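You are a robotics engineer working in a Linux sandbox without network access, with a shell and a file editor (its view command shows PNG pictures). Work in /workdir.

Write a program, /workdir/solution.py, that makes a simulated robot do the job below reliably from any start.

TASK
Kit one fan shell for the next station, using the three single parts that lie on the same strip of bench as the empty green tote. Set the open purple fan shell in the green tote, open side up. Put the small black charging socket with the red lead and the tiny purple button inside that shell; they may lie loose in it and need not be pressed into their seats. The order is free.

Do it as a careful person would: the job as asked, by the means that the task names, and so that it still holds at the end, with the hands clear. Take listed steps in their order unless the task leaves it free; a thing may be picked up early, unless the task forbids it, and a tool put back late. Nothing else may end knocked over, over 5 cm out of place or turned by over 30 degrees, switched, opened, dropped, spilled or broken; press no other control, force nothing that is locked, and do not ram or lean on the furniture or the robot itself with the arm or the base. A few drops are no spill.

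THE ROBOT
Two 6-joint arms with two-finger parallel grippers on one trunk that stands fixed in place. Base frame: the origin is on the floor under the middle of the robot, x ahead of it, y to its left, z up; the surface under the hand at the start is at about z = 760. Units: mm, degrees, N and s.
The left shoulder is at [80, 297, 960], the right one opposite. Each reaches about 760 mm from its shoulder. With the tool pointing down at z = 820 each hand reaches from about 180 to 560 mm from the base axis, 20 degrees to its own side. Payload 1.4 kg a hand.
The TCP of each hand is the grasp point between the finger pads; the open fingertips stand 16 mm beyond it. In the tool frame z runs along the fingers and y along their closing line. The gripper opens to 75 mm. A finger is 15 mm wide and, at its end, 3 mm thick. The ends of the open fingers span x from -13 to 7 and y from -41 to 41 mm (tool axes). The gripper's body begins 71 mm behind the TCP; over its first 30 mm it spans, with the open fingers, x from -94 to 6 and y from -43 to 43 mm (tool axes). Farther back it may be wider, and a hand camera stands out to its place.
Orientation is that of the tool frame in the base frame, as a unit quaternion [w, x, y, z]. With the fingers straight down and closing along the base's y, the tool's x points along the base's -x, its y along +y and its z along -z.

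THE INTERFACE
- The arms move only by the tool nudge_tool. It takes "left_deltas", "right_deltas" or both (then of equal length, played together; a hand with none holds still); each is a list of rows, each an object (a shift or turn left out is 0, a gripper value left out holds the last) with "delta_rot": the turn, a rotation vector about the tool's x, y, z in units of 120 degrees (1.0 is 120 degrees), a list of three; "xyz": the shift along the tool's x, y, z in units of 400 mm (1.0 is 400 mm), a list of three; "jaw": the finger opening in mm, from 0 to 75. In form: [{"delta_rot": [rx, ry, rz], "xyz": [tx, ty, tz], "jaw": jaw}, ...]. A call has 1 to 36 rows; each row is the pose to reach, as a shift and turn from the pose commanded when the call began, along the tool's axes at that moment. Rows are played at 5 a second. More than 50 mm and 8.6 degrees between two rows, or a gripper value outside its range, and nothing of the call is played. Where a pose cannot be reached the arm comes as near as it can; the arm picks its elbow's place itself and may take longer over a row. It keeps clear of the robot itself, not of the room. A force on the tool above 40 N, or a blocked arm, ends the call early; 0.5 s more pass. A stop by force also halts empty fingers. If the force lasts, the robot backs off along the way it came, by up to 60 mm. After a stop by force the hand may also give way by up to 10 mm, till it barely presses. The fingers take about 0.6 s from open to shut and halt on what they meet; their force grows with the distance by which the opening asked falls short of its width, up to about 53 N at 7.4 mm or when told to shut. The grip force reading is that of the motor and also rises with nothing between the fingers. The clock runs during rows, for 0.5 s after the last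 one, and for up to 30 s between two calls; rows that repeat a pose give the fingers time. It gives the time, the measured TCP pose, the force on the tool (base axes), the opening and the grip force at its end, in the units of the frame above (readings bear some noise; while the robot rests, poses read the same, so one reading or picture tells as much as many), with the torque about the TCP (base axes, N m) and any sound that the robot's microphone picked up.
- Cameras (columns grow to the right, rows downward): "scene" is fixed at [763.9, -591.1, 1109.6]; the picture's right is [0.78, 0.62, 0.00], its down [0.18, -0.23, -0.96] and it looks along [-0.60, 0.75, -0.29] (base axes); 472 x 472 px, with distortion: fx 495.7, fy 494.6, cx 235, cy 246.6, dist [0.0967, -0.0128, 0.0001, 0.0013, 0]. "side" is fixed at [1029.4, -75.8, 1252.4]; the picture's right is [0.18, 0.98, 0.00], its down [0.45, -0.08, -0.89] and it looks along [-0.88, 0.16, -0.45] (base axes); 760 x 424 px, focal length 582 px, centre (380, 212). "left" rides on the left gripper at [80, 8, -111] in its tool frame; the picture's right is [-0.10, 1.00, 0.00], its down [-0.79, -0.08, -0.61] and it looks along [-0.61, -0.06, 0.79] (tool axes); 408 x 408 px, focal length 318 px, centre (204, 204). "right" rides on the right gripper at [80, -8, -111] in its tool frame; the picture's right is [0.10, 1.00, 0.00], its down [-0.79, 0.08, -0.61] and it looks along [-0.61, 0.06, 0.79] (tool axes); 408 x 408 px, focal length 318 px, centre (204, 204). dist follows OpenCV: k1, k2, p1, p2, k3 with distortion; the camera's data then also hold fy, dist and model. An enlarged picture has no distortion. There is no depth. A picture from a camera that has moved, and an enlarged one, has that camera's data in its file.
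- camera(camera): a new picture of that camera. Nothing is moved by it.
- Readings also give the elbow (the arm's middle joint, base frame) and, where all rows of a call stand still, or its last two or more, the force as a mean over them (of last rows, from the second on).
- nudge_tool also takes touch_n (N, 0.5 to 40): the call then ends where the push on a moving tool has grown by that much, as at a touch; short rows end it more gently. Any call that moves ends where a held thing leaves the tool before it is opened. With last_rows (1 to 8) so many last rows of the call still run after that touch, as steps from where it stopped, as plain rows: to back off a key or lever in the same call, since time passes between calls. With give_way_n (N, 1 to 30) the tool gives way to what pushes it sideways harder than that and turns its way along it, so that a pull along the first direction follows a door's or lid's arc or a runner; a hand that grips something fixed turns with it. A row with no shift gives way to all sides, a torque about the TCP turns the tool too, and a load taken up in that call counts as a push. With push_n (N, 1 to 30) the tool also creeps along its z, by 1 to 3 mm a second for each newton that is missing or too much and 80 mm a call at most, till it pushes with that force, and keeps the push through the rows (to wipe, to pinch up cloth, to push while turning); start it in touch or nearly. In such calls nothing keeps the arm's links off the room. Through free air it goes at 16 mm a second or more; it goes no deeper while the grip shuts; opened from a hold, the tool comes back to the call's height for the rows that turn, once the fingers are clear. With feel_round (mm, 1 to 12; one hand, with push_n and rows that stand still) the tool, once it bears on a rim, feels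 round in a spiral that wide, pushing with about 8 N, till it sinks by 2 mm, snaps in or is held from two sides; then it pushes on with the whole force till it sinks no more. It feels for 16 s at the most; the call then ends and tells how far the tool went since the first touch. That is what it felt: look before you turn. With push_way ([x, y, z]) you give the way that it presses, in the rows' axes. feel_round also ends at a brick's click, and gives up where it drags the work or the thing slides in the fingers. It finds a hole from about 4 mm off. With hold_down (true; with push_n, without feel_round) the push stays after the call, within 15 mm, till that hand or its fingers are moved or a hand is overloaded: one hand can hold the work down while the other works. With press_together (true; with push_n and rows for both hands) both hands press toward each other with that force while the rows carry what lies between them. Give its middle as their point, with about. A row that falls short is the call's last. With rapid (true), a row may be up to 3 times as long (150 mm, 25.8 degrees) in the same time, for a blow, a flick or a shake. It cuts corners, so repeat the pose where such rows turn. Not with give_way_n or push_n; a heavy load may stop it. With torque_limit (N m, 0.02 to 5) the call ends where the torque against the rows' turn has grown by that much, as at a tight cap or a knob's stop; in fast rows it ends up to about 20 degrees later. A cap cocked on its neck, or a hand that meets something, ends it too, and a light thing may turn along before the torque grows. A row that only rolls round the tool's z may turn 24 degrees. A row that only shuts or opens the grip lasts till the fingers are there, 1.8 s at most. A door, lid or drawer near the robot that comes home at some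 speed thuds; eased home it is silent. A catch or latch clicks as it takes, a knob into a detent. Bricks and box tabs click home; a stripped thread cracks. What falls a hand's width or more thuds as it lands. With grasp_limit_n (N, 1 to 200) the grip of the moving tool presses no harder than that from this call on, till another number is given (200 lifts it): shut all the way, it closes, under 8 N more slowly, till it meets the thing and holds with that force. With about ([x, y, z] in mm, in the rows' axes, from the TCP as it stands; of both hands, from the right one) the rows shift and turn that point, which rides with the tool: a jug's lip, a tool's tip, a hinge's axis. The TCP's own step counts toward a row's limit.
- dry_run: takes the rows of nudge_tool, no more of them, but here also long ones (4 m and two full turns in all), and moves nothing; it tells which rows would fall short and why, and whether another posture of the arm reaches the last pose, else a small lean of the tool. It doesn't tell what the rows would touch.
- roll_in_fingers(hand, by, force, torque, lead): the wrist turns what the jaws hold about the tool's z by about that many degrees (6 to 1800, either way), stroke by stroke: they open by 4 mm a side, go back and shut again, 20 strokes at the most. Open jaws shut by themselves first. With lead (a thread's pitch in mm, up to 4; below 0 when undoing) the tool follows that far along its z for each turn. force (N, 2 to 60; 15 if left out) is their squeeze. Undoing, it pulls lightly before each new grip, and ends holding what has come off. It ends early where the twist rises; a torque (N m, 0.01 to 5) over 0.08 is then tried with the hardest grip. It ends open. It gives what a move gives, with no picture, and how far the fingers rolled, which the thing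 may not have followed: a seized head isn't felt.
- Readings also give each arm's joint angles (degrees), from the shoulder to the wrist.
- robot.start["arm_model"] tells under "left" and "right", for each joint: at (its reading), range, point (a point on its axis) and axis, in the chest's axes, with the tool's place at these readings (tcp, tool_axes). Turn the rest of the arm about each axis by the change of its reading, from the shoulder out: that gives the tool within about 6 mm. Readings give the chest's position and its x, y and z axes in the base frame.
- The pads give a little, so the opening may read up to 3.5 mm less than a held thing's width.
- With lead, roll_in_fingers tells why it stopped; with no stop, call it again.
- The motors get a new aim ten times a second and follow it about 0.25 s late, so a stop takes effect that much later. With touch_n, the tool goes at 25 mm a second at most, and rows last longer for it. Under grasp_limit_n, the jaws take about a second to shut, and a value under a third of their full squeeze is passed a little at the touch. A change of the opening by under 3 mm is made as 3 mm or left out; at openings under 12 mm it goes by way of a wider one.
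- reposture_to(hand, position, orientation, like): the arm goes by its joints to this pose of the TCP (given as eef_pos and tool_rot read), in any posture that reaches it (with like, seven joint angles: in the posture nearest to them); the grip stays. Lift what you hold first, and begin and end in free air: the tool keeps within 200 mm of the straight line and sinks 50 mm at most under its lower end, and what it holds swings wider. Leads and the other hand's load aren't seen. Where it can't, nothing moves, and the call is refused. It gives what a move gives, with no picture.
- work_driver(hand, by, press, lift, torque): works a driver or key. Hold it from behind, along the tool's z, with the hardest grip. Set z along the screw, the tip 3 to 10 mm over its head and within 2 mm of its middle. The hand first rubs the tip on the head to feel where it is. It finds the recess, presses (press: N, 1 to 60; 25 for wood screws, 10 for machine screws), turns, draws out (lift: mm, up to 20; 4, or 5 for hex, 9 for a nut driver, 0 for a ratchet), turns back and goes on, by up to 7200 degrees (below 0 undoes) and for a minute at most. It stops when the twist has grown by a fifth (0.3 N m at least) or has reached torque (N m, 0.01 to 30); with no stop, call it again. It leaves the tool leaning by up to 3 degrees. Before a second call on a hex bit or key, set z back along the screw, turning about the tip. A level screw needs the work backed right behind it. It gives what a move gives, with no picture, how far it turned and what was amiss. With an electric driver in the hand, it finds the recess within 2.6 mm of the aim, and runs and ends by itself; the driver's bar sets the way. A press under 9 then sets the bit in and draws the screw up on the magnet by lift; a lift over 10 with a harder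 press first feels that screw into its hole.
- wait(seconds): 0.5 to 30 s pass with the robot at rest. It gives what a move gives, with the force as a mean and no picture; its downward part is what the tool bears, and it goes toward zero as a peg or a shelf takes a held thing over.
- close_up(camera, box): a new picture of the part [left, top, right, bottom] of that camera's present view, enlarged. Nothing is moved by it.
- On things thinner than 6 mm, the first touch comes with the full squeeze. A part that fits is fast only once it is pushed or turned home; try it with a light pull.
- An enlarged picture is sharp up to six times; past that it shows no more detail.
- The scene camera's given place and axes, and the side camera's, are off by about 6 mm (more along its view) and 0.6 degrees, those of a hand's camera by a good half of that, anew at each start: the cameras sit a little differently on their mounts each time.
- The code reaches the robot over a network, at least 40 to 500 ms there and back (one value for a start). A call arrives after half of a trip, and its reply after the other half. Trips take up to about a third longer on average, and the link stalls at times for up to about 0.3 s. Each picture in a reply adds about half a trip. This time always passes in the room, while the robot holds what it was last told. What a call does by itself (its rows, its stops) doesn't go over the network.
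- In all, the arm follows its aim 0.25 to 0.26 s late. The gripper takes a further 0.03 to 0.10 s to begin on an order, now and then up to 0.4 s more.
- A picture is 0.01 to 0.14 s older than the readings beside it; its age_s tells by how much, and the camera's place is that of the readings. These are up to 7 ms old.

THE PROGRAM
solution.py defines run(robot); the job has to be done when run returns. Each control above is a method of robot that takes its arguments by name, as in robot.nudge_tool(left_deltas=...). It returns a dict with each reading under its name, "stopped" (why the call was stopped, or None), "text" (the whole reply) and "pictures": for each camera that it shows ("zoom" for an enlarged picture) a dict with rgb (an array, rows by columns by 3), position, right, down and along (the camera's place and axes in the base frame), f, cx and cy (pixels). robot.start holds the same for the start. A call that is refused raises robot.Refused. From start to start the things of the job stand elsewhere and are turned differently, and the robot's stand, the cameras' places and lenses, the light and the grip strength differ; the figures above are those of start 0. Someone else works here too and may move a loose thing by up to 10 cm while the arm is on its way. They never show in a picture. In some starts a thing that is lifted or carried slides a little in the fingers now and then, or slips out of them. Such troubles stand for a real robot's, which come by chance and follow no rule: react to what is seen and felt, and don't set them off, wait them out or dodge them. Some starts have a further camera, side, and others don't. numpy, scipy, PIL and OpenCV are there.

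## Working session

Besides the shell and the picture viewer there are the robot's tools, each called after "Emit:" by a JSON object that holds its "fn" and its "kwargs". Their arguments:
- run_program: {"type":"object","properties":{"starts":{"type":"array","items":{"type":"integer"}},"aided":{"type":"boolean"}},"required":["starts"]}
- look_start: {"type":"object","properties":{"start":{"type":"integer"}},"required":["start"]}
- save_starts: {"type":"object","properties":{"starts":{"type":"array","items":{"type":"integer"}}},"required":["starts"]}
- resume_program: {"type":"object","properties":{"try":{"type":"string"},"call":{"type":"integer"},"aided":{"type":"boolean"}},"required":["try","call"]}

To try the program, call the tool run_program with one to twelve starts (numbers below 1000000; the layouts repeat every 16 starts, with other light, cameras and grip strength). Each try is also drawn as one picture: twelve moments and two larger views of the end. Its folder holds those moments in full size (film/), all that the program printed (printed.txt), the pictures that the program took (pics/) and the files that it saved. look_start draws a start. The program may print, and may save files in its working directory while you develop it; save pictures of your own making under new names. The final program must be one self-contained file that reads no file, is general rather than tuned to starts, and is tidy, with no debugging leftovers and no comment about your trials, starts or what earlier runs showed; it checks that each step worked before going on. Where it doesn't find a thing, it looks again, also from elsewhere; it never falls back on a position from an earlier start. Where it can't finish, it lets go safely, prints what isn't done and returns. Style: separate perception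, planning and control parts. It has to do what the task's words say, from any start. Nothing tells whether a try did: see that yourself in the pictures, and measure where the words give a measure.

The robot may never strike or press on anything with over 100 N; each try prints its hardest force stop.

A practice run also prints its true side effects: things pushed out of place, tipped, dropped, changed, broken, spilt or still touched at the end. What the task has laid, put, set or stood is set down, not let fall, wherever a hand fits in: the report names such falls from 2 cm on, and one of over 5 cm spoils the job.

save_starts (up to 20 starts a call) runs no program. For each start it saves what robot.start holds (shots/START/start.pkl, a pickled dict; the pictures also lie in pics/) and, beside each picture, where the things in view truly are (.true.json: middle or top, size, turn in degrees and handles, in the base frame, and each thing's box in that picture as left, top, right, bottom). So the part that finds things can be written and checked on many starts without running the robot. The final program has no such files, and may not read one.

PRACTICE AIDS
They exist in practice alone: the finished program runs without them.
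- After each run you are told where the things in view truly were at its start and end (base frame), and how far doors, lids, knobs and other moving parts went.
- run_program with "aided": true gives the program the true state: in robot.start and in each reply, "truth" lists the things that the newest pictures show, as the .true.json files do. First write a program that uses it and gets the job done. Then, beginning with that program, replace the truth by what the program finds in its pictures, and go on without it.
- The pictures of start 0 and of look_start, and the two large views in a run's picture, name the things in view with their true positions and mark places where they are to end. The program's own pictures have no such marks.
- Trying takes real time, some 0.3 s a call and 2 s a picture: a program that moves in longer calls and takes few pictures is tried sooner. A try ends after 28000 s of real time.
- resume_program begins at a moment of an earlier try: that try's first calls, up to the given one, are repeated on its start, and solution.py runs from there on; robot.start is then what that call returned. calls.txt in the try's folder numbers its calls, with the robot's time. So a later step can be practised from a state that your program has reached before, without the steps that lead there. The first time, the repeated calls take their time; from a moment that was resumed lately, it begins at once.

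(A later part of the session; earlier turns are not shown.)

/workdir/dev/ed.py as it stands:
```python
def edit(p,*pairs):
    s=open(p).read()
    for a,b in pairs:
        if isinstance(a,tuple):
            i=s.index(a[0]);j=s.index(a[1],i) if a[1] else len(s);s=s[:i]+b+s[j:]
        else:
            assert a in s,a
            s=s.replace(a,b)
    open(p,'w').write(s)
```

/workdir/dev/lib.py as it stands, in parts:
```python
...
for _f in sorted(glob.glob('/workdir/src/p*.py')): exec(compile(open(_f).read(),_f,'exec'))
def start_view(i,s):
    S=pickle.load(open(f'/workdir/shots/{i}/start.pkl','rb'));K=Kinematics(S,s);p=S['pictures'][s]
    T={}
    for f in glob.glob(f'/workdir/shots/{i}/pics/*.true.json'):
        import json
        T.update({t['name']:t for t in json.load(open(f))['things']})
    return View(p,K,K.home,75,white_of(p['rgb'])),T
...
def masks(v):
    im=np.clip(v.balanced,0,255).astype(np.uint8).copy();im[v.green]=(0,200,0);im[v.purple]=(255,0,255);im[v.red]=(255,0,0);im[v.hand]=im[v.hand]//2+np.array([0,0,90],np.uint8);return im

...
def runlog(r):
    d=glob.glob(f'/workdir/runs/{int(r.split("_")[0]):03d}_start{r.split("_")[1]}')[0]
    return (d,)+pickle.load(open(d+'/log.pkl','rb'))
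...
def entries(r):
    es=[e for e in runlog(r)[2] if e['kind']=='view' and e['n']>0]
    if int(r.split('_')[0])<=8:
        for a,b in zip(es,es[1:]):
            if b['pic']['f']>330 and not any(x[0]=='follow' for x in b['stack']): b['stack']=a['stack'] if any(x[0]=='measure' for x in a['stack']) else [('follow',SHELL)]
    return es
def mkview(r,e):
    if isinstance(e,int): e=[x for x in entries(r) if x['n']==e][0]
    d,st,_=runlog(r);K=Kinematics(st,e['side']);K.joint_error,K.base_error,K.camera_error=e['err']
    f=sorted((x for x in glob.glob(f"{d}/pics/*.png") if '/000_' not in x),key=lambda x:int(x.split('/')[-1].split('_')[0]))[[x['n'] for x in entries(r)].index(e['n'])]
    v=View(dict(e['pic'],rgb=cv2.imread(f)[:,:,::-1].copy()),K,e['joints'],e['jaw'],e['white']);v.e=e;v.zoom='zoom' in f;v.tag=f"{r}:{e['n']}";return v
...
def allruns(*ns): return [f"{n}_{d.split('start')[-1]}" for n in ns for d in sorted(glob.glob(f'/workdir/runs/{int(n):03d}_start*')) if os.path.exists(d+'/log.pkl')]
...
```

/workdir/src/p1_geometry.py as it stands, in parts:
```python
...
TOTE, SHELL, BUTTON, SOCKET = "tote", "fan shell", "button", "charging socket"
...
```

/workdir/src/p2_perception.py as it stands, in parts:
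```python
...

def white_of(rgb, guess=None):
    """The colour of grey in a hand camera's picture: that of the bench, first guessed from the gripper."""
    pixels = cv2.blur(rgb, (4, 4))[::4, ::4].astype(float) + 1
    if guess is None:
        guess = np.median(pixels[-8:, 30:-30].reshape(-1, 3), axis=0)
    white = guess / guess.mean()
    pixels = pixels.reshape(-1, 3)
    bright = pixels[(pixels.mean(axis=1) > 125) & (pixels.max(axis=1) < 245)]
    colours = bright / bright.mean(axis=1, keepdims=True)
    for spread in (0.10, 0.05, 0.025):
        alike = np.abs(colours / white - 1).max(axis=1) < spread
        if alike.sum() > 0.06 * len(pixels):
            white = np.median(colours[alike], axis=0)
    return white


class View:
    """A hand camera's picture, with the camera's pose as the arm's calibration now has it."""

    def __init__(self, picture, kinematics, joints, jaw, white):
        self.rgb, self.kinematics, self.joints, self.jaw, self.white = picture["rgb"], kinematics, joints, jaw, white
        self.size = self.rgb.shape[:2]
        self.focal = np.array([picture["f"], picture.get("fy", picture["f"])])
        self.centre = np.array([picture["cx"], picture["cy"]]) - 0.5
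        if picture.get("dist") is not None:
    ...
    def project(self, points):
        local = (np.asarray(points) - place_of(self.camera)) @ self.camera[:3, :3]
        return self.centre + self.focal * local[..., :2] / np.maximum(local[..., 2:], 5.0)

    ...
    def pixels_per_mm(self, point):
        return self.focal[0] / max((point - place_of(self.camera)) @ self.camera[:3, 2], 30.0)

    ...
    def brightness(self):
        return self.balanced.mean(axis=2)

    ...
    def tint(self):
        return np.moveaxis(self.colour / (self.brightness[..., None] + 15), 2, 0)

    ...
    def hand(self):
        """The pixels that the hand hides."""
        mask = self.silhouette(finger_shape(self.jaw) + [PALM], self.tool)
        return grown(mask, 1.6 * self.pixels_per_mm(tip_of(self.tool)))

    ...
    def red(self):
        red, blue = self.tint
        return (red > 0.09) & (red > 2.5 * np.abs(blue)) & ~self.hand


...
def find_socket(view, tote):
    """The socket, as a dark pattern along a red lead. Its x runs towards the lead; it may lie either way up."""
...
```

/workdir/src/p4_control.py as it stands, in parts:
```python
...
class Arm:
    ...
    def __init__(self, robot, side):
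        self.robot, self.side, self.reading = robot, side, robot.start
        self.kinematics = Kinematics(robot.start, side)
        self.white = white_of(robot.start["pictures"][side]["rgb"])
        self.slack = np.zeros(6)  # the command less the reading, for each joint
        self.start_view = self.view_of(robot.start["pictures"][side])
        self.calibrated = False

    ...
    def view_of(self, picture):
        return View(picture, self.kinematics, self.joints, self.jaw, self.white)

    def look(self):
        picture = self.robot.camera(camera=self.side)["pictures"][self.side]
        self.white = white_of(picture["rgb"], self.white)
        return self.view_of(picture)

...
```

Emit:
{"fn": "run_program", "kwargs": {"starts": [58,60,61,62,63,64,65,66,67,68,69,74], "aided": true}}

```text
start 58: the program ran to its end; ended at 289 s after 161 calls; force stops 0; side effects: none; picture: runs/020_start58/film.png
truly, at the start (base frame, mm): fan shell middle [544.0, 314.0, 774.0], turned -125.0 degrees; passed tote middle [395.0, -18.0, 790.0], turned -50.0 degrees; charging socket middle [491.0, -195.0, 764.0], turned 130.0 degrees; small button middle [419.0, 303.0, 762.0], turned -129.0 degrees; marker pen middle [415.0, 450.0, 769.0], turned 90.0 degrees; socket lead middle [476.0, -167.0, 763.0], turned to -0.0 degrees (shut 0.0, open 105.0); kitchen scale middle [435.0, -350.0, 769.0], turned -90.0 degrees; kitchen scale tare button middle [349.0, -405.0, 779.0], slid to -0.0 (shut 0.0, open 2.0)
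truly, at the end (base frame, mm): fan shell middle [424.0, -47.0, 777.0], turned -140.0 degrees; passed tote middle [395.0, -18.0, 790.0], turned -50.0 degrees; charging socket middle [446.0, -29.0, 771.0], turned -134.0 degrees; small button middle [439.0, -41.0, 768.0], turned -50.0 degrees; kitchen scale tare button middle [349.0, -405.0, 779.0], slid to -0.0 (shut 0.0, open 2.0); counting dish middle [370.0, -522.0, 775.0], turned 93.0 degrees; marker pen middle [415.0, 450.0, 769.0], turned 90.0 degrees; kitchen scale middle [435.0, -350.0, 769.0], turned -90.0 degrees; bottom left spares cabinet drawer middle [500.0, -665.0, 783.0], slid to 0.0 (shut 0.0, open 109.0)
truly, parts that move: socket lead turns from 0 (shut) to 105 (open) degrees: -0 at the start, -0.1 to 17.5 on the way, 17.5 at the end; kitchen scale tare button slides from 0 (shut) to 2 (open) mm: -0 at the start, -0 to -0 on the way, -0 at the end; bottom left spares cabinet drawer slides from 0 (shut) to 109 (open) mm: 0 at the start, 0 to 0 on the way, 0 at the end
The fan shell is kitted.

start 60: the program ran to its end; ended at 260 s after 153 calls; force stops 0; side effects: none; picture: runs/020_start60/film.png
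truly, at the start (base frame, mm): fan shell middle [381.0, 101.0, 774.0], turned -164.0 degrees; passed tote middle [415.0, -82.0, 790.0], turned 27.0 degrees; charging socket middle [491.0, -245.0, 764.0], turned 130.0 degrees; small button middle [425.0, 261.0, 762.0], turned 133.0 degrees; socket lead middle [476.0, -217.0, 763.0], turned to -0.0 degrees (shut 0.0, open 105.0); marker pen middle [415.0, 400.0, 769.0], turned 90.0 degrees; kitchen scale middle [435.0, -400.0, 769.0], turned -90.0 degrees; kitchen scale tare button middle [349.0, -455.0, 779.0], slid to -0.0 (shut 0.0, open 2.0)
truly, at the end (base frame, mm): fan shell middle [383.0, -63.0, 777.0], turned -153.0 degrees; passed tote middle [415.0, -82.0, 790.0], turned 27.0 degrees; charging socket middle [415.0, -45.0, 770.0], turned -146.0 degrees; small button middle [395.0, -60.0, 768.0], turned -155.0 degrees; kitchen scale tare button middle [349.0, -455.0, 779.0], slid to -0.0 (shut 0.0, open 2.0); marker pen middle [415.0, 400.0, 769.0], turned 90.0 degrees; kitchen scale middle [435.0, -400.0, 769.0], turned -90.0 degrees; counting dish middle [370.0, -572.0, 775.0], turned 93.0 degrees; bottom left spares cabinet drawer middle [500.0, -715.0, 783.0], slid to 0.0 (shut 0.0, open 109.0); socket lead middle [385.0, -56.0, 768.0], turned to 6.5 degrees (shut 0.0, open 105.0)
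truly, parts that move: socket lead turns from 0 (shut) to 105 (open) degrees: -0 at the start, -0.1 to 6.5 on the way, 6.5 at the end; kitchen scale tare button slides from 0 (shut) to 2 (open) mm: -0 at the start, -0 to -0 on the way, -0 at the end; bottom left spares cabinet drawer slides from 0 (shut) to 109 (open) mm: 0 at the start, 0 to 0 on the way, 0 at the end
The fan shell is kitted.

start 61: the program ran to its end; ended at 247 s after 157 calls; force stops 0; side effects: none; picture: runs/020_start61/film.png
truly, at the start (base frame, mm): fan shell middle [534.0, 206.0, 774.0], turned -153.0 degrees; passed tote middle [494.0, 10.0, 790.0], turned 4.0 degrees; charging socket middle [541.0, -145.0, 764.0], turned 130.0 degrees; small button middle [445.0, 204.0, 762.0], turned 173.0 degrees; socket lead middle [526.0, -117.0, 763.0], turned to -0.0 degrees (shut 0.0, open 105.0); kitchen scale tare button middle [399.0, -355.0, 779.0], slid to -0.0 (shut 0.0, open 2.0); kitchen scale middle [485.0, -300.0, 769.0], turned -90.0 degrees; marker pen middle [465.0, 500.0, 769.0], turned 90.0 degrees
truly, at the end (base frame, mm): fan shell middle [470.0, 6.0, 777.0], turned 49.0 degrees; passed tote middle [494.0, 10.0, 790.0], turned 4.0 degrees; charging socket middle [446.0, -20.0, 772.0], turned 58.0 degrees; small button middle [461.0, -1.0, 768.0], turned 51.0 degrees; kitchen scale tare button middle [399.0, -355.0, 779.0], slid to -0.0 (shut 0.0, open 2.0); counting dish middle [420.0, -472.0, 775.0], turned 93.0 degrees; marker pen middle [465.0, 500.0, 769.0], turned 90.0 degrees; kitchen scale middle [485.0, -300.0, 769.0], turned -90.0 degrees; bottom left spares cabinet drawer middle [550.0, -615.0, 783.0], slid to 0.0 (shut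 0.0, open 109.0)
truly, parts that move: socket lead turns from 0 (shut) to 105 (open) degrees: -0 at the start, -0.5 to 46.5 on the way, 46.5 at the end; kitchen scale tare button slides from 0 (shut) to 2 (open) mm: -0 at the start, -0 to -0 on the way, -0 at the end; second left spares cabinet drawer slides from 0 (shut) to 109 (open) mm: 0 at the start, 0 to 0 on the way, 0 at the end; third middle spares cabinet drawer slides from 0 (shut) to 109 (open) mm: 0 at the start, 0 to 0 on the way, 0 at the end; bottom left spares cabinet drawer slides from 0 (shut) to 109 (open) mm: 0 at the start, 0 to 0 on the way, 0 at the end
Setback: the fan shell isn't where it was
The fan shell is kitted.

start 62: the program ran to its end; ended at 270 s after 162 calls; force stops 0; side effects: none; picture: runs/020_start62/film.png
truly, at the start (base frame, mm): fan shell middle [456.0, 262.0, 774.0], turned -158.0 degrees; passed tote middle [433.0, -6.0, 790.0], turned -86.0 degrees; charging socket middle [491.0, -195.0, 764.0], turned 130.0 degrees; small button middle [349.0, 310.0, 762.0], turned 44.0 degrees; marker pen middle [415.0, 450.0, 769.0], turned 90.0 degrees; socket lead middle [476.0, -167.0, 763.0], turned to -0.0 degrees (shut 0.0, open 105.0); kitchen scale middle [435.0, -350.0, 769.0], turned -90.0 degrees; kitchen scale tare button middle [349.0, -405.0, 779.0], slid to -0.0 (shut 0.0, open 2.0)
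truly, at the end (base frame, mm): fan shell middle [433.0, -26.0, 777.0], turned -130.0 degrees; passed tote middle [433.0, -6.0, 790.0], turned -86.0 degrees; charging socket middle [456.0, -1.0, 770.0], turned -126.0 degrees; small button middle [438.0, -18.0, 768.0], turned 49.0 degrees; kitchen scale tare button middle [349.0, -405.0, 779.0], slid to -0.0 (shut 0.0, open 2.0); counting dish middle [370.0, -522.0, 775.0], turned 93.0 degrees; marker pen middle [415.0, 450.0, 769.0], turned 90.0 degrees; kitchen scale middle [435.0, -350.0, 769.0], turned -90.0 degrees; bottom left spares cabinet drawer middle [500.0, -665.0, 783.0], slid to 0.0 (shut 0.0, open 109.0)
truly, parts that move: socket lead turns from 0 (shut) to 105 (open) degrees: -0 at the start, -0.2 to 23.3 on the way, 23.3 at the end; kitchen scale tare button slides from 0 (shut) to 2 (open) mm: -0 at the start, -0 to -0 on the way, -0 at the end; bottom left spares cabinet drawer slides from 0 (shut) to 109 (open) mm: 0 at the start, 0 to 0 on the way, 0 at the end
The fan shell is kitted.

start 63: the program ran to its end; ended at 254 s after 151 calls; force stops 0; side effects: none; picture: runs/020_start63/film.png
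truly, at the start (base frame, mm): fan shell middle [426.0, 294.0, 774.0], turned -134.0 degrees; passed tote middle [328.0, -14.0, 790.0], turned -93.0 degrees; charging socket middle [441.0, -196.0, 764.0], turned 130.0 degrees; small button middle [488.0, 168.0, 762.0], turned 113.0 degrees; marker pen middle [365.0, 450.0, 769.0], turned 90.0 degrees; socket lead middle [426.0, -167.0, 763.0], turned to -0.0 degrees (shut 0.0, open 105.0); kitchen scale middle [385.0, -350.0, 769.0], turned -90.0 degrees; kitchen scale tare button middle [299.0, -405.0, 779.0], slid to -0.0 (shut 0.0, open 2.0)
truly, at the end (base frame, mm): fan shell middle [324.0, -52.0, 777.0], turned 176.0 degrees; passed tote middle [328.0, -14.0, 790.0], turned -93.0 degrees; charging socket middle [352.0, -57.0, 770.0], turned -176.0 degrees; small button middle [332.0, -54.0, 768.0], turned 92.0 degrees; kitchen scale tare button middle [299.0, -405.0, 779.0], slid to -0.0 (shut 0.0, open 2.0); counting dish middle [320.0, -522.0, 775.0], turned 93.0 degrees; marker pen middle [365.0, 450.0, 769.0], turned 90.0 degrees; kitchen scale middle [385.0, -350.0, 769.0], turned -90.0 degrees; socket lead middle [322.0, -52.0, 779.0], turned to 26.1 degrees (shut 0.0, open 105.0)
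truly, parts that move: socket lead turns from 0 (shut) to 105 (open) degrees: -0 at the start, -0.4 to 26.1 on the way, 26.1 at the end; kitchen scale tare button slides from 0 (shut) to 2 (open) mm: -0 at the start, -0 to -0 on the way, -0 at the end
The fan shell is kitted.

start 64: the program ran to its end; ended at 260 s after 158 calls; force stops 0; side effects: none; picture: runs/020_start64/film.png
truly, at the start (base frame, mm): fan shell middle [469.0, 280.0, 774.0], turned 49.0 degrees; passed tote middle [347.0, -3.0, 790.0], turned -68.0 degrees; charging socket middle [441.0, -196.0, 764.0], turned 130.0 degrees; small button middle [334.0, 260.0, 762.0], turned 175.0 degrees; marker pen middle [365.0, 450.0, 769.0], turned 90.0 degrees; socket lead middle [426.0, -167.0, 763.0], turned to -0.0 degrees (shut 0.0, open 105.0); kitchen scale middle [385.0, -350.0, 769.0], turned -90.0 degrees; kitchen scale tare button middle [299.0, -405.0, 779.0], slid to -0.0 (shut 0.0, open 2.0)
truly, at the end (base frame, mm): fan shell middle [353.0, -15.0, 777.0], turned -142.0 degrees; passed tote middle [347.0, -3.0, 790.0], turned -68.0 degrees; charging socket middle [382.0, 8.0, 770.0], turned -136.0 degrees; small button middle [366.0, -8.0, 768.0], turned -51.0 degrees; kitchen scale tare button middle [299.0, -405.0, 779.0], slid to -0.0 (shut 0.0, open 2.0); marker pen middle [365.0, 450.0, 769.0], turned 90.0 degrees; counting dish middle [320.0, -522.0, 775.0], turned 93.0 degrees; kitchen scale middle [385.0, -350.0, 769.0], turned -90.0 degrees; bottom left spares cabinet drawer middle [450.0, -665.0, 783.0], slid to 0.0 (shut 0.0, open 109.0)
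truly, parts that move: socket lead turns from 0 (shut) to 105 (open) degrees: -0 at the start, -0.1 to 4.3 on the way, 4.3 at the end; kitchen scale tare button slides from 0 (shut) to 2 (open) mm: -0 at the start, -0 to -0 on the way, -0 at the end; bottom left spares cabinet drawer slides from 0 (shut) to 109 (open) mm: 0 at the start, 0 to 0 on the way, 0 at the end
The fan shell is kitted.

start 65: the program ran to its end; ended at 257 s after 145 calls; force stops 0; side effects: none; picture: runs/020_start65/film.png
truly, at the start (base frame, mm): fan shell middle [386.0, 260.0, 774.0], turned 53.0 degrees; passed tote middle [320.0, 63.0, 790.0], turned -91.0 degrees; charging socket middle [441.0, -146.0, 764.0], turned 130.0 degrees; small button middle [345.0, 360.0, 762.0], turned -123.0 degrees; socket lead middle [426.0, -117.0, 763.0], turned to -0.0 degrees (shut 0.0, open 105.0); marker pen middle [365.0, 500.0, 769.0], turned 90.0 degrees; kitchen scale middle [385.0, -300.0, 769.0], turned -90.0 degrees; kitchen scale tare button middle [299.0, -355.0, 779.0], slid to -0.0 (shut 0.0, open 2.0)
truly, at the end (base frame, mm): fan shell middle [319.0, 47.0, 777.0], turned -137.0 degrees; passed tote middle [320.0, 63.0, 790.0], turned -91.0 degrees; charging socket middle [346.0, 72.0, 771.0], turned -138.0 degrees; small button middle [327.0, 56.0, 768.0], turned -51.0 degrees; kitchen scale tare button middle [299.0, -355.0, 779.0], slid to -0.0 (shut 0.0, open 2.0); counting dish middle [320.0, -472.0, 775.0], turned 93.0 degrees; marker pen middle [365.0, 500.0, 769.0], turned 90.0 degrees; kitchen scale middle [385.0, -300.0, 769.0], turned -90.0 degrees; third left spares cabinet drawer middle [450.0, -615.0, 841.0], slid to 0.0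 (shut 0.0, open 109.0); bottom left spares cabinet drawer middle [450.0, -615.0, 783.0], slid to 0.0 (shut 0.0, open 109.0); socket lead middle [318.0, 57.0, 768.0], turned to 18.6 degrees (shut 0.0, open 105.0); top drawer unit drawer middle [356.0, -580.0, 560.0], slid to 0.0 (shut 0.0, open 165.0)
truly, parts that move: socket lead turns from 0 (shut) to 105 (open) degrees: -0 at the start, -0.3 to 18.7 on the way, 18.6 at the end; kitchen scale tare button slides from 0 (shut) to 2 (open) mm: -0 at the start, -0 to -0 on the way, -0 at the end; third left spares cabinet drawer slides from 0 (shut) to 109 (open) mm: 0 at the start, 0 to 0 on the way, 0 at the end; bottom left spares cabinet drawer slides from 0 (shut) to 109 (open) mm: 0 at the start, 0 to 0 on the way, 0 at the end; top drawer unit drawer slides from 0 (shut) to 165 (open) mm: 0 at the start, 0 to 0 on the way, 0 at the end
The fan shell is kitted.

start 66: the program ran to its end; ended at 261 s after 158 calls; force stops 0; side effects: none; picture: runs/020_start66/film.png
truly, at the start (base frame, mm): fan shell middle [510.0, 308.0, 774.0], turned -161.0 degrees; passed tote middle [397.0, 14.0, 790.0], turned -66.0 degrees; charging socket middle [491.0, -195.0, 764.0], turned 130.0 degrees; small button middle [349.0, 266.0, 762.0], turned 113.0 degrees; marker pen middle [415.0, 450.0, 769.0], turned 90.0 degrees; socket lead middle [476.0, -167.0, 763.0], turned to -0.0 degrees (shut 0.0, open 105.0); kitchen scale middle [435.0, -350.0, 769.0], turned -90.0 degrees; kitchen scale tare button middle [349.0, -405.0, 779.0], slid to -0.0 (shut 0.0, open 2.0)
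truly, at the end (base frame, mm): fan shell middle [415.0, -21.0, 777.0], turned -156.0 degrees; passed tote middle [397.0, 14.0, 790.0], turned -66.0 degrees; charging socket middle [446.0, -8.0, 770.0], turned -151.0 degrees; small button middle [428.0, -15.0, 768.0], turned -157.0 degrees; kitchen scale tare button middle [349.0, -405.0, 779.0], slid to -0.0 (shut 0.0, open 2.0); counting dish middle [370.0, -522.0, 775.0], turned 93.0 degrees; marker pen middle [415.0, 450.0, 769.0], turned 90.0 degrees; kitchen scale middle [435.0, -350.0, 769.0], turned -90.0 degrees; bottom left spares cabinet drawer middle [500.0, -665.0, 783.0], slid to 0.0 (shut 0.0, open 109.0)
truly, parts that move: socket lead turns from 0 (shut) to 105 (open) degrees: -0 at the start, -0 to 35.8 on the way, 35.8 at the end; kitchen scale tare button slides from 0 (shut) to 2 (open) mm: -0 at the start, -0 to -0 on the way, -0 at the end; bottom left spares cabinet drawer slides from 0 (shut) to 109 (open) mm: 0 at the start, 0 to 0 on the way, 0 at the end
The fan shell is kitted.

start 67: the program ran to its end; ended at 249 s after 156 calls; force stops 0; side effects: none; picture: runs/020_start67/film.png
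truly, at the start (base frame, mm): fan shell middle [465.0, 173.0, 774.0], turned -162.0 degrees; passed tote middle [387.0, 14.0, 790.0], turned 180.0 degrees; charging socket middle [491.0, -195.0, 764.0], turned 130.0 degrees; small button middle [342.0, 159.0, 762.0], turned 84.0 degrees; marker pen middle [415.0, 450.0, 769.0], turned 90.0 degrees; socket lead middle [476.0, -167.0, 763.0], turned to -0.0 degrees (shut 0.0, open 105.0); kitchen scale middle [435.0, -350.0, 769.0], turned -90.0 degrees; kitchen scale tare button middle [349.0, -405.0, 779.0], slid to -0.0 (shut 0.0, open 2.0)
truly, at the end (base frame, mm): fan shell middle [407.0, 7.0, 777.0], turned 180.0 degrees; passed tote middle [387.0, 14.0, 790.0], turned 180.0 degrees; charging socket middle [442.0, 5.0, 770.0], turned -176.0 degrees; small button middle [420.0, 6.0, 768.0], turned 86.0 degrees; kitchen scale tare button middle [349.0, -405.0, 779.0], slid to -0.0 (shut 0.0, open 2.0); counting dish middle [370.0, -522.0, 775.0], turned 93.0 degrees; marker pen middle [415.0, 450.0, 769.0], turned 90.0 degrees; kitchen scale middle [435.0, -350.0, 769.0], turned -90.0 degrees; bottom left spares cabinet drawer middle [500.0, -665.0, 783.0], slid to 0.0 (shut 0.0, open 109.0)
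truly, parts that move: socket lead turns from 0 (shut) to 105 (open) degrees: -0 at the start, -0.2 to 25.7 on the way, 25.7 at the end; kitchen scale tare button slides from 0 (shut) to 2 (open) mm: -0 at the start, -0 to -0 on the way, -0 at the end; bottom left spares cabinet drawer slides from 0 (shut) to 109 (open) mm: 0 at the start, 0 to 0 on the way, 0 at the end
The fan shell is kitted.

start 68: the program ran to its end; ended at 287 s after 148 calls; force stops 0; side effects: none; picture: runs/020_start68/film.png
truly, at the start (base frame, mm): fan shell middle [557.0, 216.0, 774.0], turned 134.0 degrees; passed tote middle [449.0, 25.0, 790.0], turned 13.0 degrees; charging socket middle [541.0, -195.0, 764.0], turned 130.0 degrees; small button middle [423.0, 324.0, 762.0], turned -11.0 degrees; socket lead middle [526.0, -167.0, 763.0], turned to -0.0 degrees (shut 0.0, open 105.0); marker pen middle [465.0, 450.0, 769.0], turned 90.0 degrees; kitchen scale middle [485.0, -350.0, 769.0], turned -90.0 degrees; kitchen scale tare button middle [399.0, -405.0, 779.0], slid to -0.0 (shut 0.0, open 2.0)
truly, at the end (base frame, mm): fan shell middle [407.0, 10.0, 777.0], turned 108.0 degrees; passed tote middle [449.0, 25.0, 790.0], turned 13.0 degrees; charging socket middle [412.0, -20.0, 771.0], turned 106.0 degrees; small button middle [412.0, 1.0, 768.0], turned -72.0 degrees; kitchen scale tare button middle [399.0, -405.0, 779.0], slid to -0.0 (shut 0.0, open 2.0); counting dish middle [420.0, -522.0, 775.0], turned 93.0 degrees; marker pen middle [465.0, 450.0, 769.0], turned 90.0 degrees; kitchen scale middle [485.0, -350.0, 769.0], turned -90.0 degrees; bottom left spares cabinet drawer middle [550.0, -665.0, 783.0], slid to 0.0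 (shut 0.0, open 109.0)
truly, parts that move: socket lead turns from 0 (shut) to 105 (open) degrees: -0 at the start, -0.1 to 36.4 on the way, 36.4 at the end; kitchen scale tare button slides from 0 (shut) to 2 (open) mm: -0 at the start, -0 to -0 on the way, -0 at the end; bottom left spares cabinet drawer slides from 0 (shut) to 109 (open) mm: 0 at the start, 0 to 0 on the way, 0 at the end
The fan shell is kitted.

start 69: the program ran to its end; ended at 1694 s after 679 calls; force stops 0; side effects: none; picture: runs/020_start69/film.png
truly, at the start (base frame, mm): fan shell middle [418.0, 177.0, 774.0], turned -30.0 degrees; passed tote middle [472.0, -83.0, 790.0], turned -117.0 degrees; charging socket middle [541.0, -246.0, 764.0], turned 130.0 degrees; small button middle [503.0, 205.0, 762.0], turned -151.0 degrees; socket lead middle [526.0, -217.0, 763.0], turned to -0.0 degrees (shut 0.0, open 105.0); marker pen middle [465.0, 400.0, 769.0], turned 90.0 degrees; kitchen scale middle [485.0, -400.0, 769.0], turned -90.0 degrees; kitchen scale tare button middle [399.0, -455.0, 779.0], slid to -0.0 (shut 0.0, open 2.0)
truly, at the end (base frame, mm): fan shell middle [449.0, -54.0, 777.0], turned 62.0 degrees; passed tote middle [472.0, -83.0, 790.0], turned -117.0 degrees; charging socket middle [541.0, -246.0, 764.0], turned 130.0 degrees; small button middle [442.0, -67.0, 768.0], turned 63.0 degrees; kitchen scale tare button middle [399.0, -455.0, 779.0], slid to -0.0 (shut 0.0, open 2.0); marker pen middle [465.0, 400.0, 769.0], turned 90.0 degrees; counting dish middle [420.0, -572.0, 775.0], turned 93.0 degrees; kitchen scale middle [485.0, -400.0, 769.0], turned -90.0 degrees; socket lead middle [526.0, -217.0, 763.0],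 turned to -0.0 degrees (shut 0.0, open 105.0)
truly, parts that move: socket lead turns from 0 (shut) to 105 (open) degrees: -0 at the start, -0 to -0 on the way, -0 at the end; kitchen scale tare button slides from 0 (shut) to 2 (open) mm: -0 at the start, -0 to -0 on the way, -0 at the end; bottom left spares cabinet drawer slides from 0 (shut) to 109 (open) mm: 0 at the start, 0 to 0 on the way, 0 at the end
Setback: the charging socket is nowhere to be seen
Setback: the charging socket is nowhere to be seen
Setback: the charging socket is nowhere to be seen
Setback: the charging socket is nowhere to be seen
Setback: the charging socket is nowhere to be seen
Setback: the charging socket is nowhere to be seen
Setback: the charging socket is nowhere to be seen
Setback: the charging socket is nowhere to be seen
Setback: the charging socket is nowhere to be seen
Setback: the charging socket is nowhere to be seen
Setback: the charging socket is nowhere to be seen
Setback: the charging socket is nowhere to be seen
Setback: the charging socket is nowhere to be seen
Setback: the charging socket is nowhere to be seen
Not done: the charging socket isn't in the fan shell.

start 74: the program ran to its end; ended at 243 s after 160 calls; force stops 0; side effects: none; picture: runs/020_start74/film.png
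truly, at the start (base frame, mm): fan shell middle [544.0, 314.0, 774.0], turned -125.0 degrees; passed tote middle [395.0, -18.0, 790.0], turned -50.0 degrees; charging socket middle [491.0, -195.0, 764.0], turned 130.0 degrees; small button middle [419.0, 303.0, 762.0], turned -129.0 degrees; marker pen middle [415.0, 450.0, 769.0], turned 90.0 degrees; socket lead middle [476.0, -167.0, 763.0], turned to -0.0 degrees (shut 0.0, open 105.0); kitchen scale middle [435.0, -350.0, 769.0], turned -90.0 degrees; kitchen scale tare button middle [349.0, -405.0, 779.0], slid to -0.0 (shut 0.0, open 2.0)
truly, at the end (base frame, mm): fan shell middle [417.0, -47.0, 777.0], turned -139.0 degrees; passed tote middle [395.0, -18.0, 790.0], turned -50.0 degrees; charging socket middle [442.0, -26.0, 772.0], turned -127.0 degrees; small button middle [426.0, -35.0, 768.0], turned -51.0 degrees; kitchen scale tare button middle [349.0, -405.0, 779.0], slid to -0.0 (shut 0.0, open 2.0); counting dish middle [370.0, -522.0, 775.0], turned 93.0 degrees; marker pen middle [415.0, 450.0, 769.0], turned 90.0 degrees; kitchen scale middle [435.0, -350.0, 769.0], turned -90.0 degrees; third left spares cabinet drawer middle [500.0, -665.0, 841.0], slid to 0.0 (shut 0.0, open 109.0); bottom left spares cabinet drawer middle [500.0, -665.0, 783.0], slid to 0.0 (shut 0.0, open 109.0)
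truly, parts that move: socket lead turns from 0 (shut) to 105 (open) degrees: -0 at the start, -0.1 to 66.7 on the way, 66.6 at the end; kitchen scale tare button slides from 0 (shut) to 2 (open) mm: -0 at the start, -0 to -0 on the way, -0 at the end; third left spares cabinet drawer slides from 0 (shut) to 109 (open) mm: 0 at the start, 0 to 0 on the way, 0 at the end; bottom left spares cabinet drawer slides from 0 (shut) to 109 (open) mm: 0 at the start, 0 to 0 on the way, 0 at the end
The fan shell is kitted.
```

```bash
cd /workdir && cat > dev/t25.py <<'E'
from lib import *
r=sys.argv[1];P=np.array(eval(sys.argv[2]),float);ims=[]
for e in entries(r)[:60]:
    v=mkview(r,e);px=v.project(P)
    if np.all((px>20)&(px<388)) and not v.hand[int(px[1]),int(px[0])]:
        c,rw=px.astype(int);w=np.s_[rw-12:rw+13,c-12:c+13]
        t=v.tint[:,w[0],w[1]].reshape(2,-1);k=np.argmax(t[0])
        f=find_socket(v,e['poses'].get(TOTE))
        print(v.tag,e['side'],'white',v.white.round(3),'ppm',round(v.pixels_per_mm(P),2),'tint',t[:,k].round(3),'med',np.median(t,axis=1).round(3),'red px',v.red[w].sum(),v.red.sum(),'br',np.median(v.brightness[w]).round(),f and round(f.match,2))
        if len(ims)<8:
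            a=cv2.resize(cv2.getRectSubPix(v.rgb,(80,80),tuple(map(float,px))),(408,408),interpolation=cv2.INTER_NEAREST)
            ims+= [masks(v),a]
while len(ims)<8: ims.append(np.zeros((408,408,3),np.uint8))
cv2.imwrite('/workdir/view/a.png',np.vstack([np.hstack(ims[:4]),np.hstack(ims[4:8])])[:,:,::-1])
E
python dev/t25.py 20_69 526,-217,763
```

```text
20_69:3 right white [0.904 1.125 0.971] ppm 1.06 tint [-0.18  -0.142] med [-0.343 -0.256] red px 0 37793 br 48.0 None
20_69:7 right white [0.904 1.125 0.971] ppm 0.81 tint [-0.172 -0.152] med [-0.339 -0.252] red px 0 40945 br 60.0 None
20_69:9 right white [0.904 1.125 0.971] ppm 0.96 tint [0.208 0.072] med [-0.221 -0.174] red px 98 42743 br 117.0 None
20_69:14 left white [0.971 1.024 1.006] ppm 0.76 tint [-0.295 -0.197] med [-0.439 -0.287] red px 0 0 br 68.0 None
20_69:16 left white [0.965 1.023 1.013] ppm 0.77 tint [ 0.005 -0.011] med [-0.425 -0.283] red px 0 9 br 56.0 None
20_69:18 left white [0.972 1.02  1.009] ppm 0.84 tint [-0.254 -0.173] med [-0.36  -0.245] red px 0 0 br 80.0 None
20_69:20 left white [0.988 1.029 0.963] ppm 0.77 tint [-0.076 -0.035] med [-0.453 -0.25 ] red px 0 0 br 80.0 None
20_69:22 left white [0.973 1.023 1.005] ppm 0.9 tint [-0.343 -0.226] med [-0.399 -0.259] red px 0 0 br 47.0 None
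20_69:56 left white [0.973 1.026 1.002] ppm 0.87 tint [-0.272 -0.176] med [-0.488 -0.322] red px 0 0 br 38.0 None
20_69:86 left white [1.017 1.029 0.954] ppm 1.13 tint [-0.511 -0.284] med [-0.528 -0.293] red px 0 0 br 56.0 None
20_69:103 left white [0.974 1.025 1.002] ppm 0.87 tint [-0.284 -0.186] med [-0.491 -0.324] red px 0 0 br 32.0 None
20_69:117 right white [0.904 1.125 0.971] ppm 0.88 tint [0.316 0.065] med [0.17  0.049] red px 348 70630 br 130.0 None
20_69:123 right white [0.904 1.125 0.971] ppm 0.82 tint [0.349 0.06 ] med [0.187 0.064] red px 617 97325 br 132.0 None
20_69:131 right white [0.904 1.125 0.971] ppm 1.03 tint [0.415 0.053] med [0.198 0.066] red px 419 73697 br 153.0 None
20_69:145 right white [0.904 1.125 0.971] ppm 0.96 tint [0.252 0.003] med [-0.193 -0.158] red px 18 64761 br 58.0 None
20_69:149 right white [0.904 1.125 0.971] ppm 0.88 tint [0.297 0.069] med [ 0.006 -0.063] red px 288 70470 br 111.0 None
20_69:163 right white [0.904 1.125 0.971] ppm 1.03 tint [0.407 0.053] med [0.198 0.064] red px 417 73555 br 146.0 None
20_69:169 right white [0.904 1.125 0.971] ppm 0.82 tint [0.345 0.047] med [0.186 0.064] red px 606 97644 br 127.0 None
```

View /workdir/view/a.png

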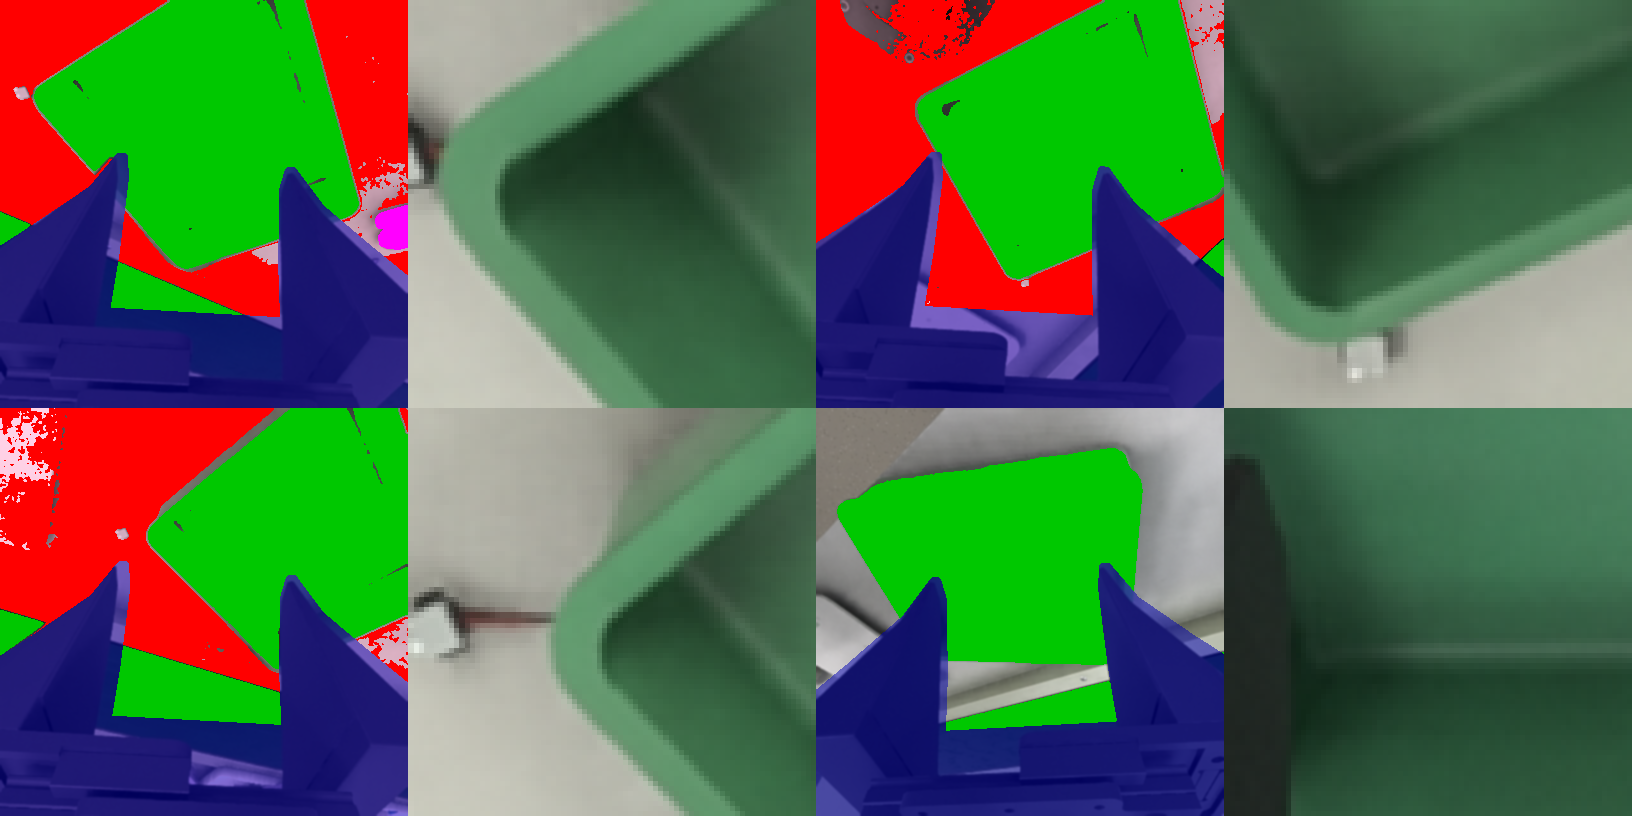

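```bash
cd /workdir && cat > dev/t26.py <<'E'
from lib import *
def new(rgb):
    pixels = cv2.blur(rgb, (4, 4))[::4, ::4].reshape(-1, 3).astype(float) + 1
    colours = pixels / pixels.mean(axis=1, keepdims=True)
    colours = colours[(pixels.mean(axis=1) > 110) & (pixels.max(axis=1) < 245) & (colours[:,1]<1.11)]
    if len(colours)<10: return np.ones(3),0
    cand=colours[::max(1,len(colours)//100)]
    alike=np.abs(colours-cand[:,None]).max(axis=2)<0.025
    a=alike[np.argmax(alike.sum(axis=1))]
    return np.median(colours[a],axis=0),a.sum()/len(pixels)
R=[]
for r in allruns(12,13,15,16,20):
    d=runlog(r)[0]
    fs=sorted((x for x in glob.glob(f"{d}/pics/*.png") if '/000_' not in x),key=lambda x:int(x.split('/')[-1].split('_')[0]))
    for e,f in list(zip(entries(r),fs))[:60]:
        if 'zoom' in f: continue
        w,s=new(cv2.imread(f)[:,:,::-1]);R.append((r,e['n'],e['side'],e['white'],w,s))
pickle.dump(R,open('/tmp/t26.pkl','wb'))
np.set_printoptions(precision=3,suppress=True)
O=np.array([x[3] for x in R if x[0]!='20_69']);print('old range',O.min(0),O.max(0))
for lo,hi in ((0,.03),(.03,.06),(.06,.09),(.09,.12),(.12,.2),(.2,1)):
    X=[(np.abs(x[3]-x[4]).max(),x) for x in R if lo<=x[5]<hi and x[0]!='20_69'];X.sort(key=lambda t:-t[0])
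    print(lo,len(X),np.percentile([t[0] for t in X],[50,90,99]))
    if lo>=.06:
        for t,x in X[:4]: print('    ',x[0],x[1],x[3],x[4],round(x[5],2))
S=[(new(pickle.load(open(f,'rb'))['pictures'][s]['rgb']),f,s) for f in glob.glob('/workdir/shots/*/start.pkl') for s in('left','right')]
print(sorted(round(x[0][1],2) for x in S)[:20])
print([(x[1],x[4],round(x[5],2)) for x in R if x[0]=='20_69' and x[2]=='right'][:5])
E
python dev/t26.py | sed 's/np.float64//g'
```

```text
old range [0.9   0.962 0.772] [1.26  1.043 1.094]
0 1 [0.008 0.008 0.008]
0.03 12 [0.003 0.013 0.015]
0.06 69 [0.001 0.005 0.074]
     15_33 39 [0.994 1.003 1.004] [0.976 0.905 1.12 ] 0.07
     15_33 18 [0.993 1.005 1.004] [1.041 1.01  0.949] 0.08
     15_43 54 [1.02  1.028 0.952] [1.063 1.035 0.903] 0.08
     16_53 26 [0.971 0.995 1.034] [0.981 0.997 1.023] 0.07
0.09 156 [0.001 0.003 0.056]
     15_43 86 [1.015 1.026 0.959] [1.063 1.035 0.902] 0.1
     16_51 18 [1.049 1.014 0.936] [1.1   1.02  0.879] 0.11
     13_11 11 [1.026 1.013 0.961] [1.071 1.023 0.905] 0.11
     12_5 98 [1.211 0.967 0.822] [1.262 0.969 0.769] 0.11
0.12 450 [0.001 0.002 0.055]
     20_60 5 [1.077 1.002 0.921] [1.14  1.005 0.855] 0.15
     20_66 5 [1.023 1.012 0.964] [1.074 1.019 0.906] 0.19
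     20_60 11 [1.078 1.    0.921] [1.131 1.005 0.863] 0.15
     16_48 18 [0.986 1.019 0.995] [1.035 1.026 0.938] 0.13
0.2 554 [0.    0.001 0.003]
     13_19 5 [0.998 1.016 0.985] [1.03  1.024 0.944] 0.22
     16_46 20 [0.973 1.023 1.004] [1.005 1.03  0.965] 0.24
     15_37 20 [0.969 1.036 0.996] [0.997 1.042 0.958] 0.25
     15_35 3 [0.989 1.017 0.994] [0.993 1.022 0.982] 0.2
[(0.12), (0.17), (0.17), (0.18), (0.18), (0.18), (0.18), (0.19), (0.2), (0.2), (0.2), (0.2), (0.2), (0.2), (0.21), (0.21), (0.21), (0.21), (0.21), (0.21)]
[(3, array([1.021, 1.023, 0.956]), (0.19)), (5, array([1.018, 1.023, 0.959]), (0.2)), (7, array([1.022, 1.023, 0.955]), (0.16)), (9, array([1.022, 1.022, 0.955]), (0.25)), (11, array([1.062, 1.027, 0.91 ]), (0.19))]
```

```bash
cd /workdir && python - <<'E'
import sys;sys.path.insert(0,'dev')
from ed import edit
edit('src/p2_perception.py',
(("def white_of","class View"),'''def white_of(rgb, earlier=(1.0, 1.0, 1.0)):
    """The colour of grey in a picture: that of the bench, or the earlier one if too little of the bench shows."""
    pixels = cv2.blur(rgb, (4, 4))[::4, ::4].reshape(-1, 3) + 1.0
    brightness = pixels.mean(axis=1)
    colours = pixels / brightness[:, None]
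    greyish = np.abs(colours[:, 1] - 1.01) < 0.07  # neither green nor purple, in warm or in cool light
    colours = colours[greyish & (brightness > min(125, np.percentile(brightness, 75))) & (pixels.max(axis=1) < 245)]
    white = np.array(earlier)
    for spread in (np.inf, 0.05, 0.025):
        alike = np.abs(colours / white - 1).max(axis=1) < spread
        if alike.sum() > 0.06 * len(pixels):
            white = np.median(colours[alike], axis=0)
    return white


'''))
E
cat > dev/t26.py <<'E'
from lib import *
np.set_printoptions(precision=3,suppress=True)
R=[]
for r in allruns(12,13,15,16,20):
    d=runlog(r)[0];W={s:white_of(cv2.imread(f'{d}/pics/000_{s}.png')[:,:,::-1]) for s in('left','right')}
    fs=sorted((x for x in glob.glob(f"{d}/pics/*.png") if '/000_' not in x),key=lambda x:int(x.split('/')[-1].split('_')[0]))
    for e,f in list(zip(entries(r),fs))[:60]:
        if 'zoom' in f: continue
        s=e['side'];W[s]=white_of(cv2.imread(f)[:,:,::-1],W[s]);R.append((np.abs(W[s]-e['white']).max(),r,e['n'],e['white'],W[s]))
R.sort(key=lambda t:-t[0]);print(np.percentile([x[0] for x in R],[50,90,95]))
print(*[x for x in R if x[1]=='20_69'][:1],*[x for x in R if x[1]!='20_69'][:10],sep='\n')
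E
python dev/t26.py | sed 's/np.float64//g;s/array//g'
```

```text
[0.    0.001 0.003]
((0.15815572989454962), '20_69', 11, ([0.904, 1.125, 0.971]), ([1.063, 1.027, 0.91 ]))
((0.05906804526546294), '16_49', 18, ([1.023, 1.017, 0.96 ]), ([1.073, 1.025, 0.901]))
((0.05839469409061371), '15_43', 86, ([1.015, 1.026, 0.959]), ([1.064, 1.035, 0.901]))
((0.0583622227457844), '20_60', 11, ([1.078, 1.   , 0.921]), ([1.131, 1.005, 0.863]))
((0.05743222996863706), '16_48', 18, ([0.986, 1.019, 0.995]), ([1.035, 1.026, 0.938]))
((0.05611851046480021), '20_66', 19, ([1.019, 1.011, 0.97 ]), ([1.067, 1.019, 0.914]))
((0.05593071051086318), '20_74', 11, ([1.007, 1.015, 0.979]), ([1.054, 1.022, 0.923]))
((0.055319936816890514), '13_11', 11, ([1.026, 1.013, 0.961]), ([1.071, 1.023, 0.905]))
((0.05514680050637066), '16_52', 81, ([1.   , 1.014, 0.986]), ([1.046, 1.023, 0.931]))
((0.054662379421221874), '15_43', 11, ([0.992, 1.008, 1.   ]), ([1.035, 1.019, 0.945]))
((0.05462817596360259), '15_33', 18, ([0.993, 1.005, 1.004]), ([1.041, 1.01 , 0.949]))
```

```bash
cd /workdir && python - <<'E'
import sys;sys.path.insert(0,'dev')
from ed import edit
edit('src/p2_perception.py',
(("    white = np.array(earlier)","class View"),'''    if len(colours) < 0.06 * len(pixels):
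        return np.array(earlier)
    warmth = colours[:, 0] - colours[:, 2]
    white = np.median(colours[warmth <= np.percentile(warmth, 40)], axis=0)  # the room's floor is warmer
    for _ in range(2):
        misses = np.abs(colours - white).max(axis=1)
        white = np.median(colours[misses < misses.min() + 0.025], axis=0)
    return white


'''))
E
python dev/t26.py | sed 's/np.float64//g;s/array//g'
```

```text
[0.    0.002 0.032]
((0.11891185045446762), '20_69', 123, ([0.904, 1.125, 0.971]), ([1.023, 1.019, 0.957]))
((0.07581363480644054), '16_51', 140, ([1.05 , 1.029, 0.919]), ([1.026, 0.98 , 0.995]))
((0.07184557438794714), '20_64', 89, ([1.019, 1.026, 0.956]), ([0.997, 0.971, 1.028]))
((0.0708333333333333), '20_63', 5, ([1.029, 1.037, 0.933]), ([0.979, 1.018, 1.004]))
((0.0603390026871764), '13_17', 49, ([1.022, 1.022, 0.956]), ([1.002, 0.982, 1.017]))
((0.05887854323398756), '15_34', 5, ([1.126, 1.025, 0.848]), ([1.073, 1.02 , 0.907]))
((0.05617430836950821), '20_63', 18, ([1.027, 1.032, 0.941]), ([0.98 , 1.025, 0.997]))
((0.05347038997087039), '15_37', 5, ([1.036, 1.031, 0.932]), ([0.992, 1.021, 0.986]))
((0.05270092226613965), '12_8', 6, ([1.074, 1.006, 0.921]), ([1.026, 1.   , 0.974]))
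((0.05107988165680477), '20_68', 5, ([1.065, 1.028, 0.907]), ([1.022, 1.02 , 0.959]))
((0.05090667846085806), '12_8', 162, ([1.073, 1.004, 0.924]), ([1.026, 1.   , 0.974]))
```

```bash
cd /workdir && python - <<'E'
import sys;sys.path.insert(0,'dev')
from ed import edit
edit('src/p2_perception.py',
(("def white_of","class View"),'''class WhiteBalance:
    """The colour of grey for one camera: that of the bench in most of its pictures."""

    def __init__(self):
        self.samples = []

    @property
    def white(self):
        return np.median(self.samples or [np.ones(3)], axis=0)

    def add(self, rgb):
        pixels = cv2.blur(rgb, (4, 4))[::4, ::4].reshape(-1, 3) + 1.0
        brightness = pixels.mean(axis=1)
        colours = pixels / brightness[:, None]
        well_lit = (brightness > min(125, np.percentile(brightness, 75))) & (pixels.max(axis=1) < 245)
        greys = colours[well_lit & (np.abs(colours[:, 1] - 1.01) < 0.07)]  # neither green nor purple
        if len(greys) > 0.06 * len(pixels):
            warmth = greys[:, 0] - greys[:, 2]
            self.samples.append(np.median(greys[warmth <= np.percentile(warmth, 70)], axis=0))  # the floor is warmer


'''))
edit('src/p4_control.py',
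('''        self.white = white_of(robot.start["pictures"][side]["rgb"])
''','''        self.balance = WhiteBalance()
        self.balance.add(robot.start["pictures"][side]["rgb"])
'''),
("self.jaw, self.white)","self.jaw, self.balance.white)"),
('''        self.white = white_of(picture["rgb"], self.white)
''','''        self.balance.add(picture["rgb"])
'''))
edit('dev/lib.py',("def start_view","def white_of(rgb): b=WhiteBalance();b.add(rgb);return b.white\ndef start_view"))
edit('dev/t26.py',("W={s:white_of(cv2.imread(f'{d}/pics/000_{s}.png')[:,:,::-1]) for s in('left','right')}","W={s:WhiteBalance() for s in('left','right')};[W[s].add(cv2.imread(f'{d}/pics/000_{s}.png')[:,:,::-1]) for s in W]"),
("W[s]=white_of(cv2.imread(f)[:,:,::-1],W[s]);R.append((np.abs(W[s]-e['white']).max(),r,e['n'],e['white'],W[s]))","W[s].add(cv2.imread(f)[:,:,::-1]);w=W[s].white;ref=np.median([x['white'] for x in entries(r) if x['side']==s],axis=0);R.append((np.abs(w-ref).max(),r,e['n'],ref,w,e['white']))"))
E
python dev/t26.py | sed 's/np.float64//g;s/array//g'
```

```text
[0.002 0.004 0.005]
((0.11752730994997951), '20_69', 123, ([0.904, 1.125, 0.971]), ([1.022, 1.022, 0.958]), ([0.904, 1.125, 0.971]))
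((0.008016321809536153), '16_50', 5, ([0.998, 1.009, 0.992]), ([0.993, 1.007, 1.   ]), ([0.992, 1.008, 1.   ]))
((0.007409043294916984), '15_33', 16, ([0.99 , 1.002, 1.009]), ([0.984, 1.   , 1.016]), ([0.985, 1.002, 1.015]))
((0.006777067278788795), '12_5', 16, ([1.206, 0.964, 0.831]), ([1.199, 0.965, 0.837]), ([1.199, 0.965, 0.837]))
((0.0064548411308480436), '15_33', 5, ([0.967, 1.002, 1.029]), ([0.963, 1.   , 1.035]), ([0.966, 1.   , 1.033]))
((0.0063161309404548005), '15_39', 5, ([1.013, 1.008, 0.978]), ([1.01 , 1.005, 0.985]), ([1.009, 1.003, 0.988]))
((0.006211180124223614), '15_41', 16, ([1.071, 1.01 , 0.919]), ([1.066, 1.01 , 0.925]), ([1.065, 1.01 , 0.925]))
((0.006192271957151219), '12_5', 14, ([1.206, 0.964, 0.831]), ([1.199, 0.965, 0.834]), ([1.2  , 0.967, 0.829]))
((0.006192271957151219), '12_5', 18, ([1.206, 0.964, 0.831]), ([1.199, 0.965, 0.834]), ([1.206, 0.965, 0.831]))
((0.006129529356705965), '16_50', 3, ([0.998, 1.009, 0.992]), ([0.993, 1.008, 0.998]), ([0.994, 1.009, 0.996]))
((0.006129529356705965), '16_50', 7, ([0.998, 1.009, 0.992]), ([0.993, 1.008, 0.998]), ([0.998, 1.01 , 0.992]))
```

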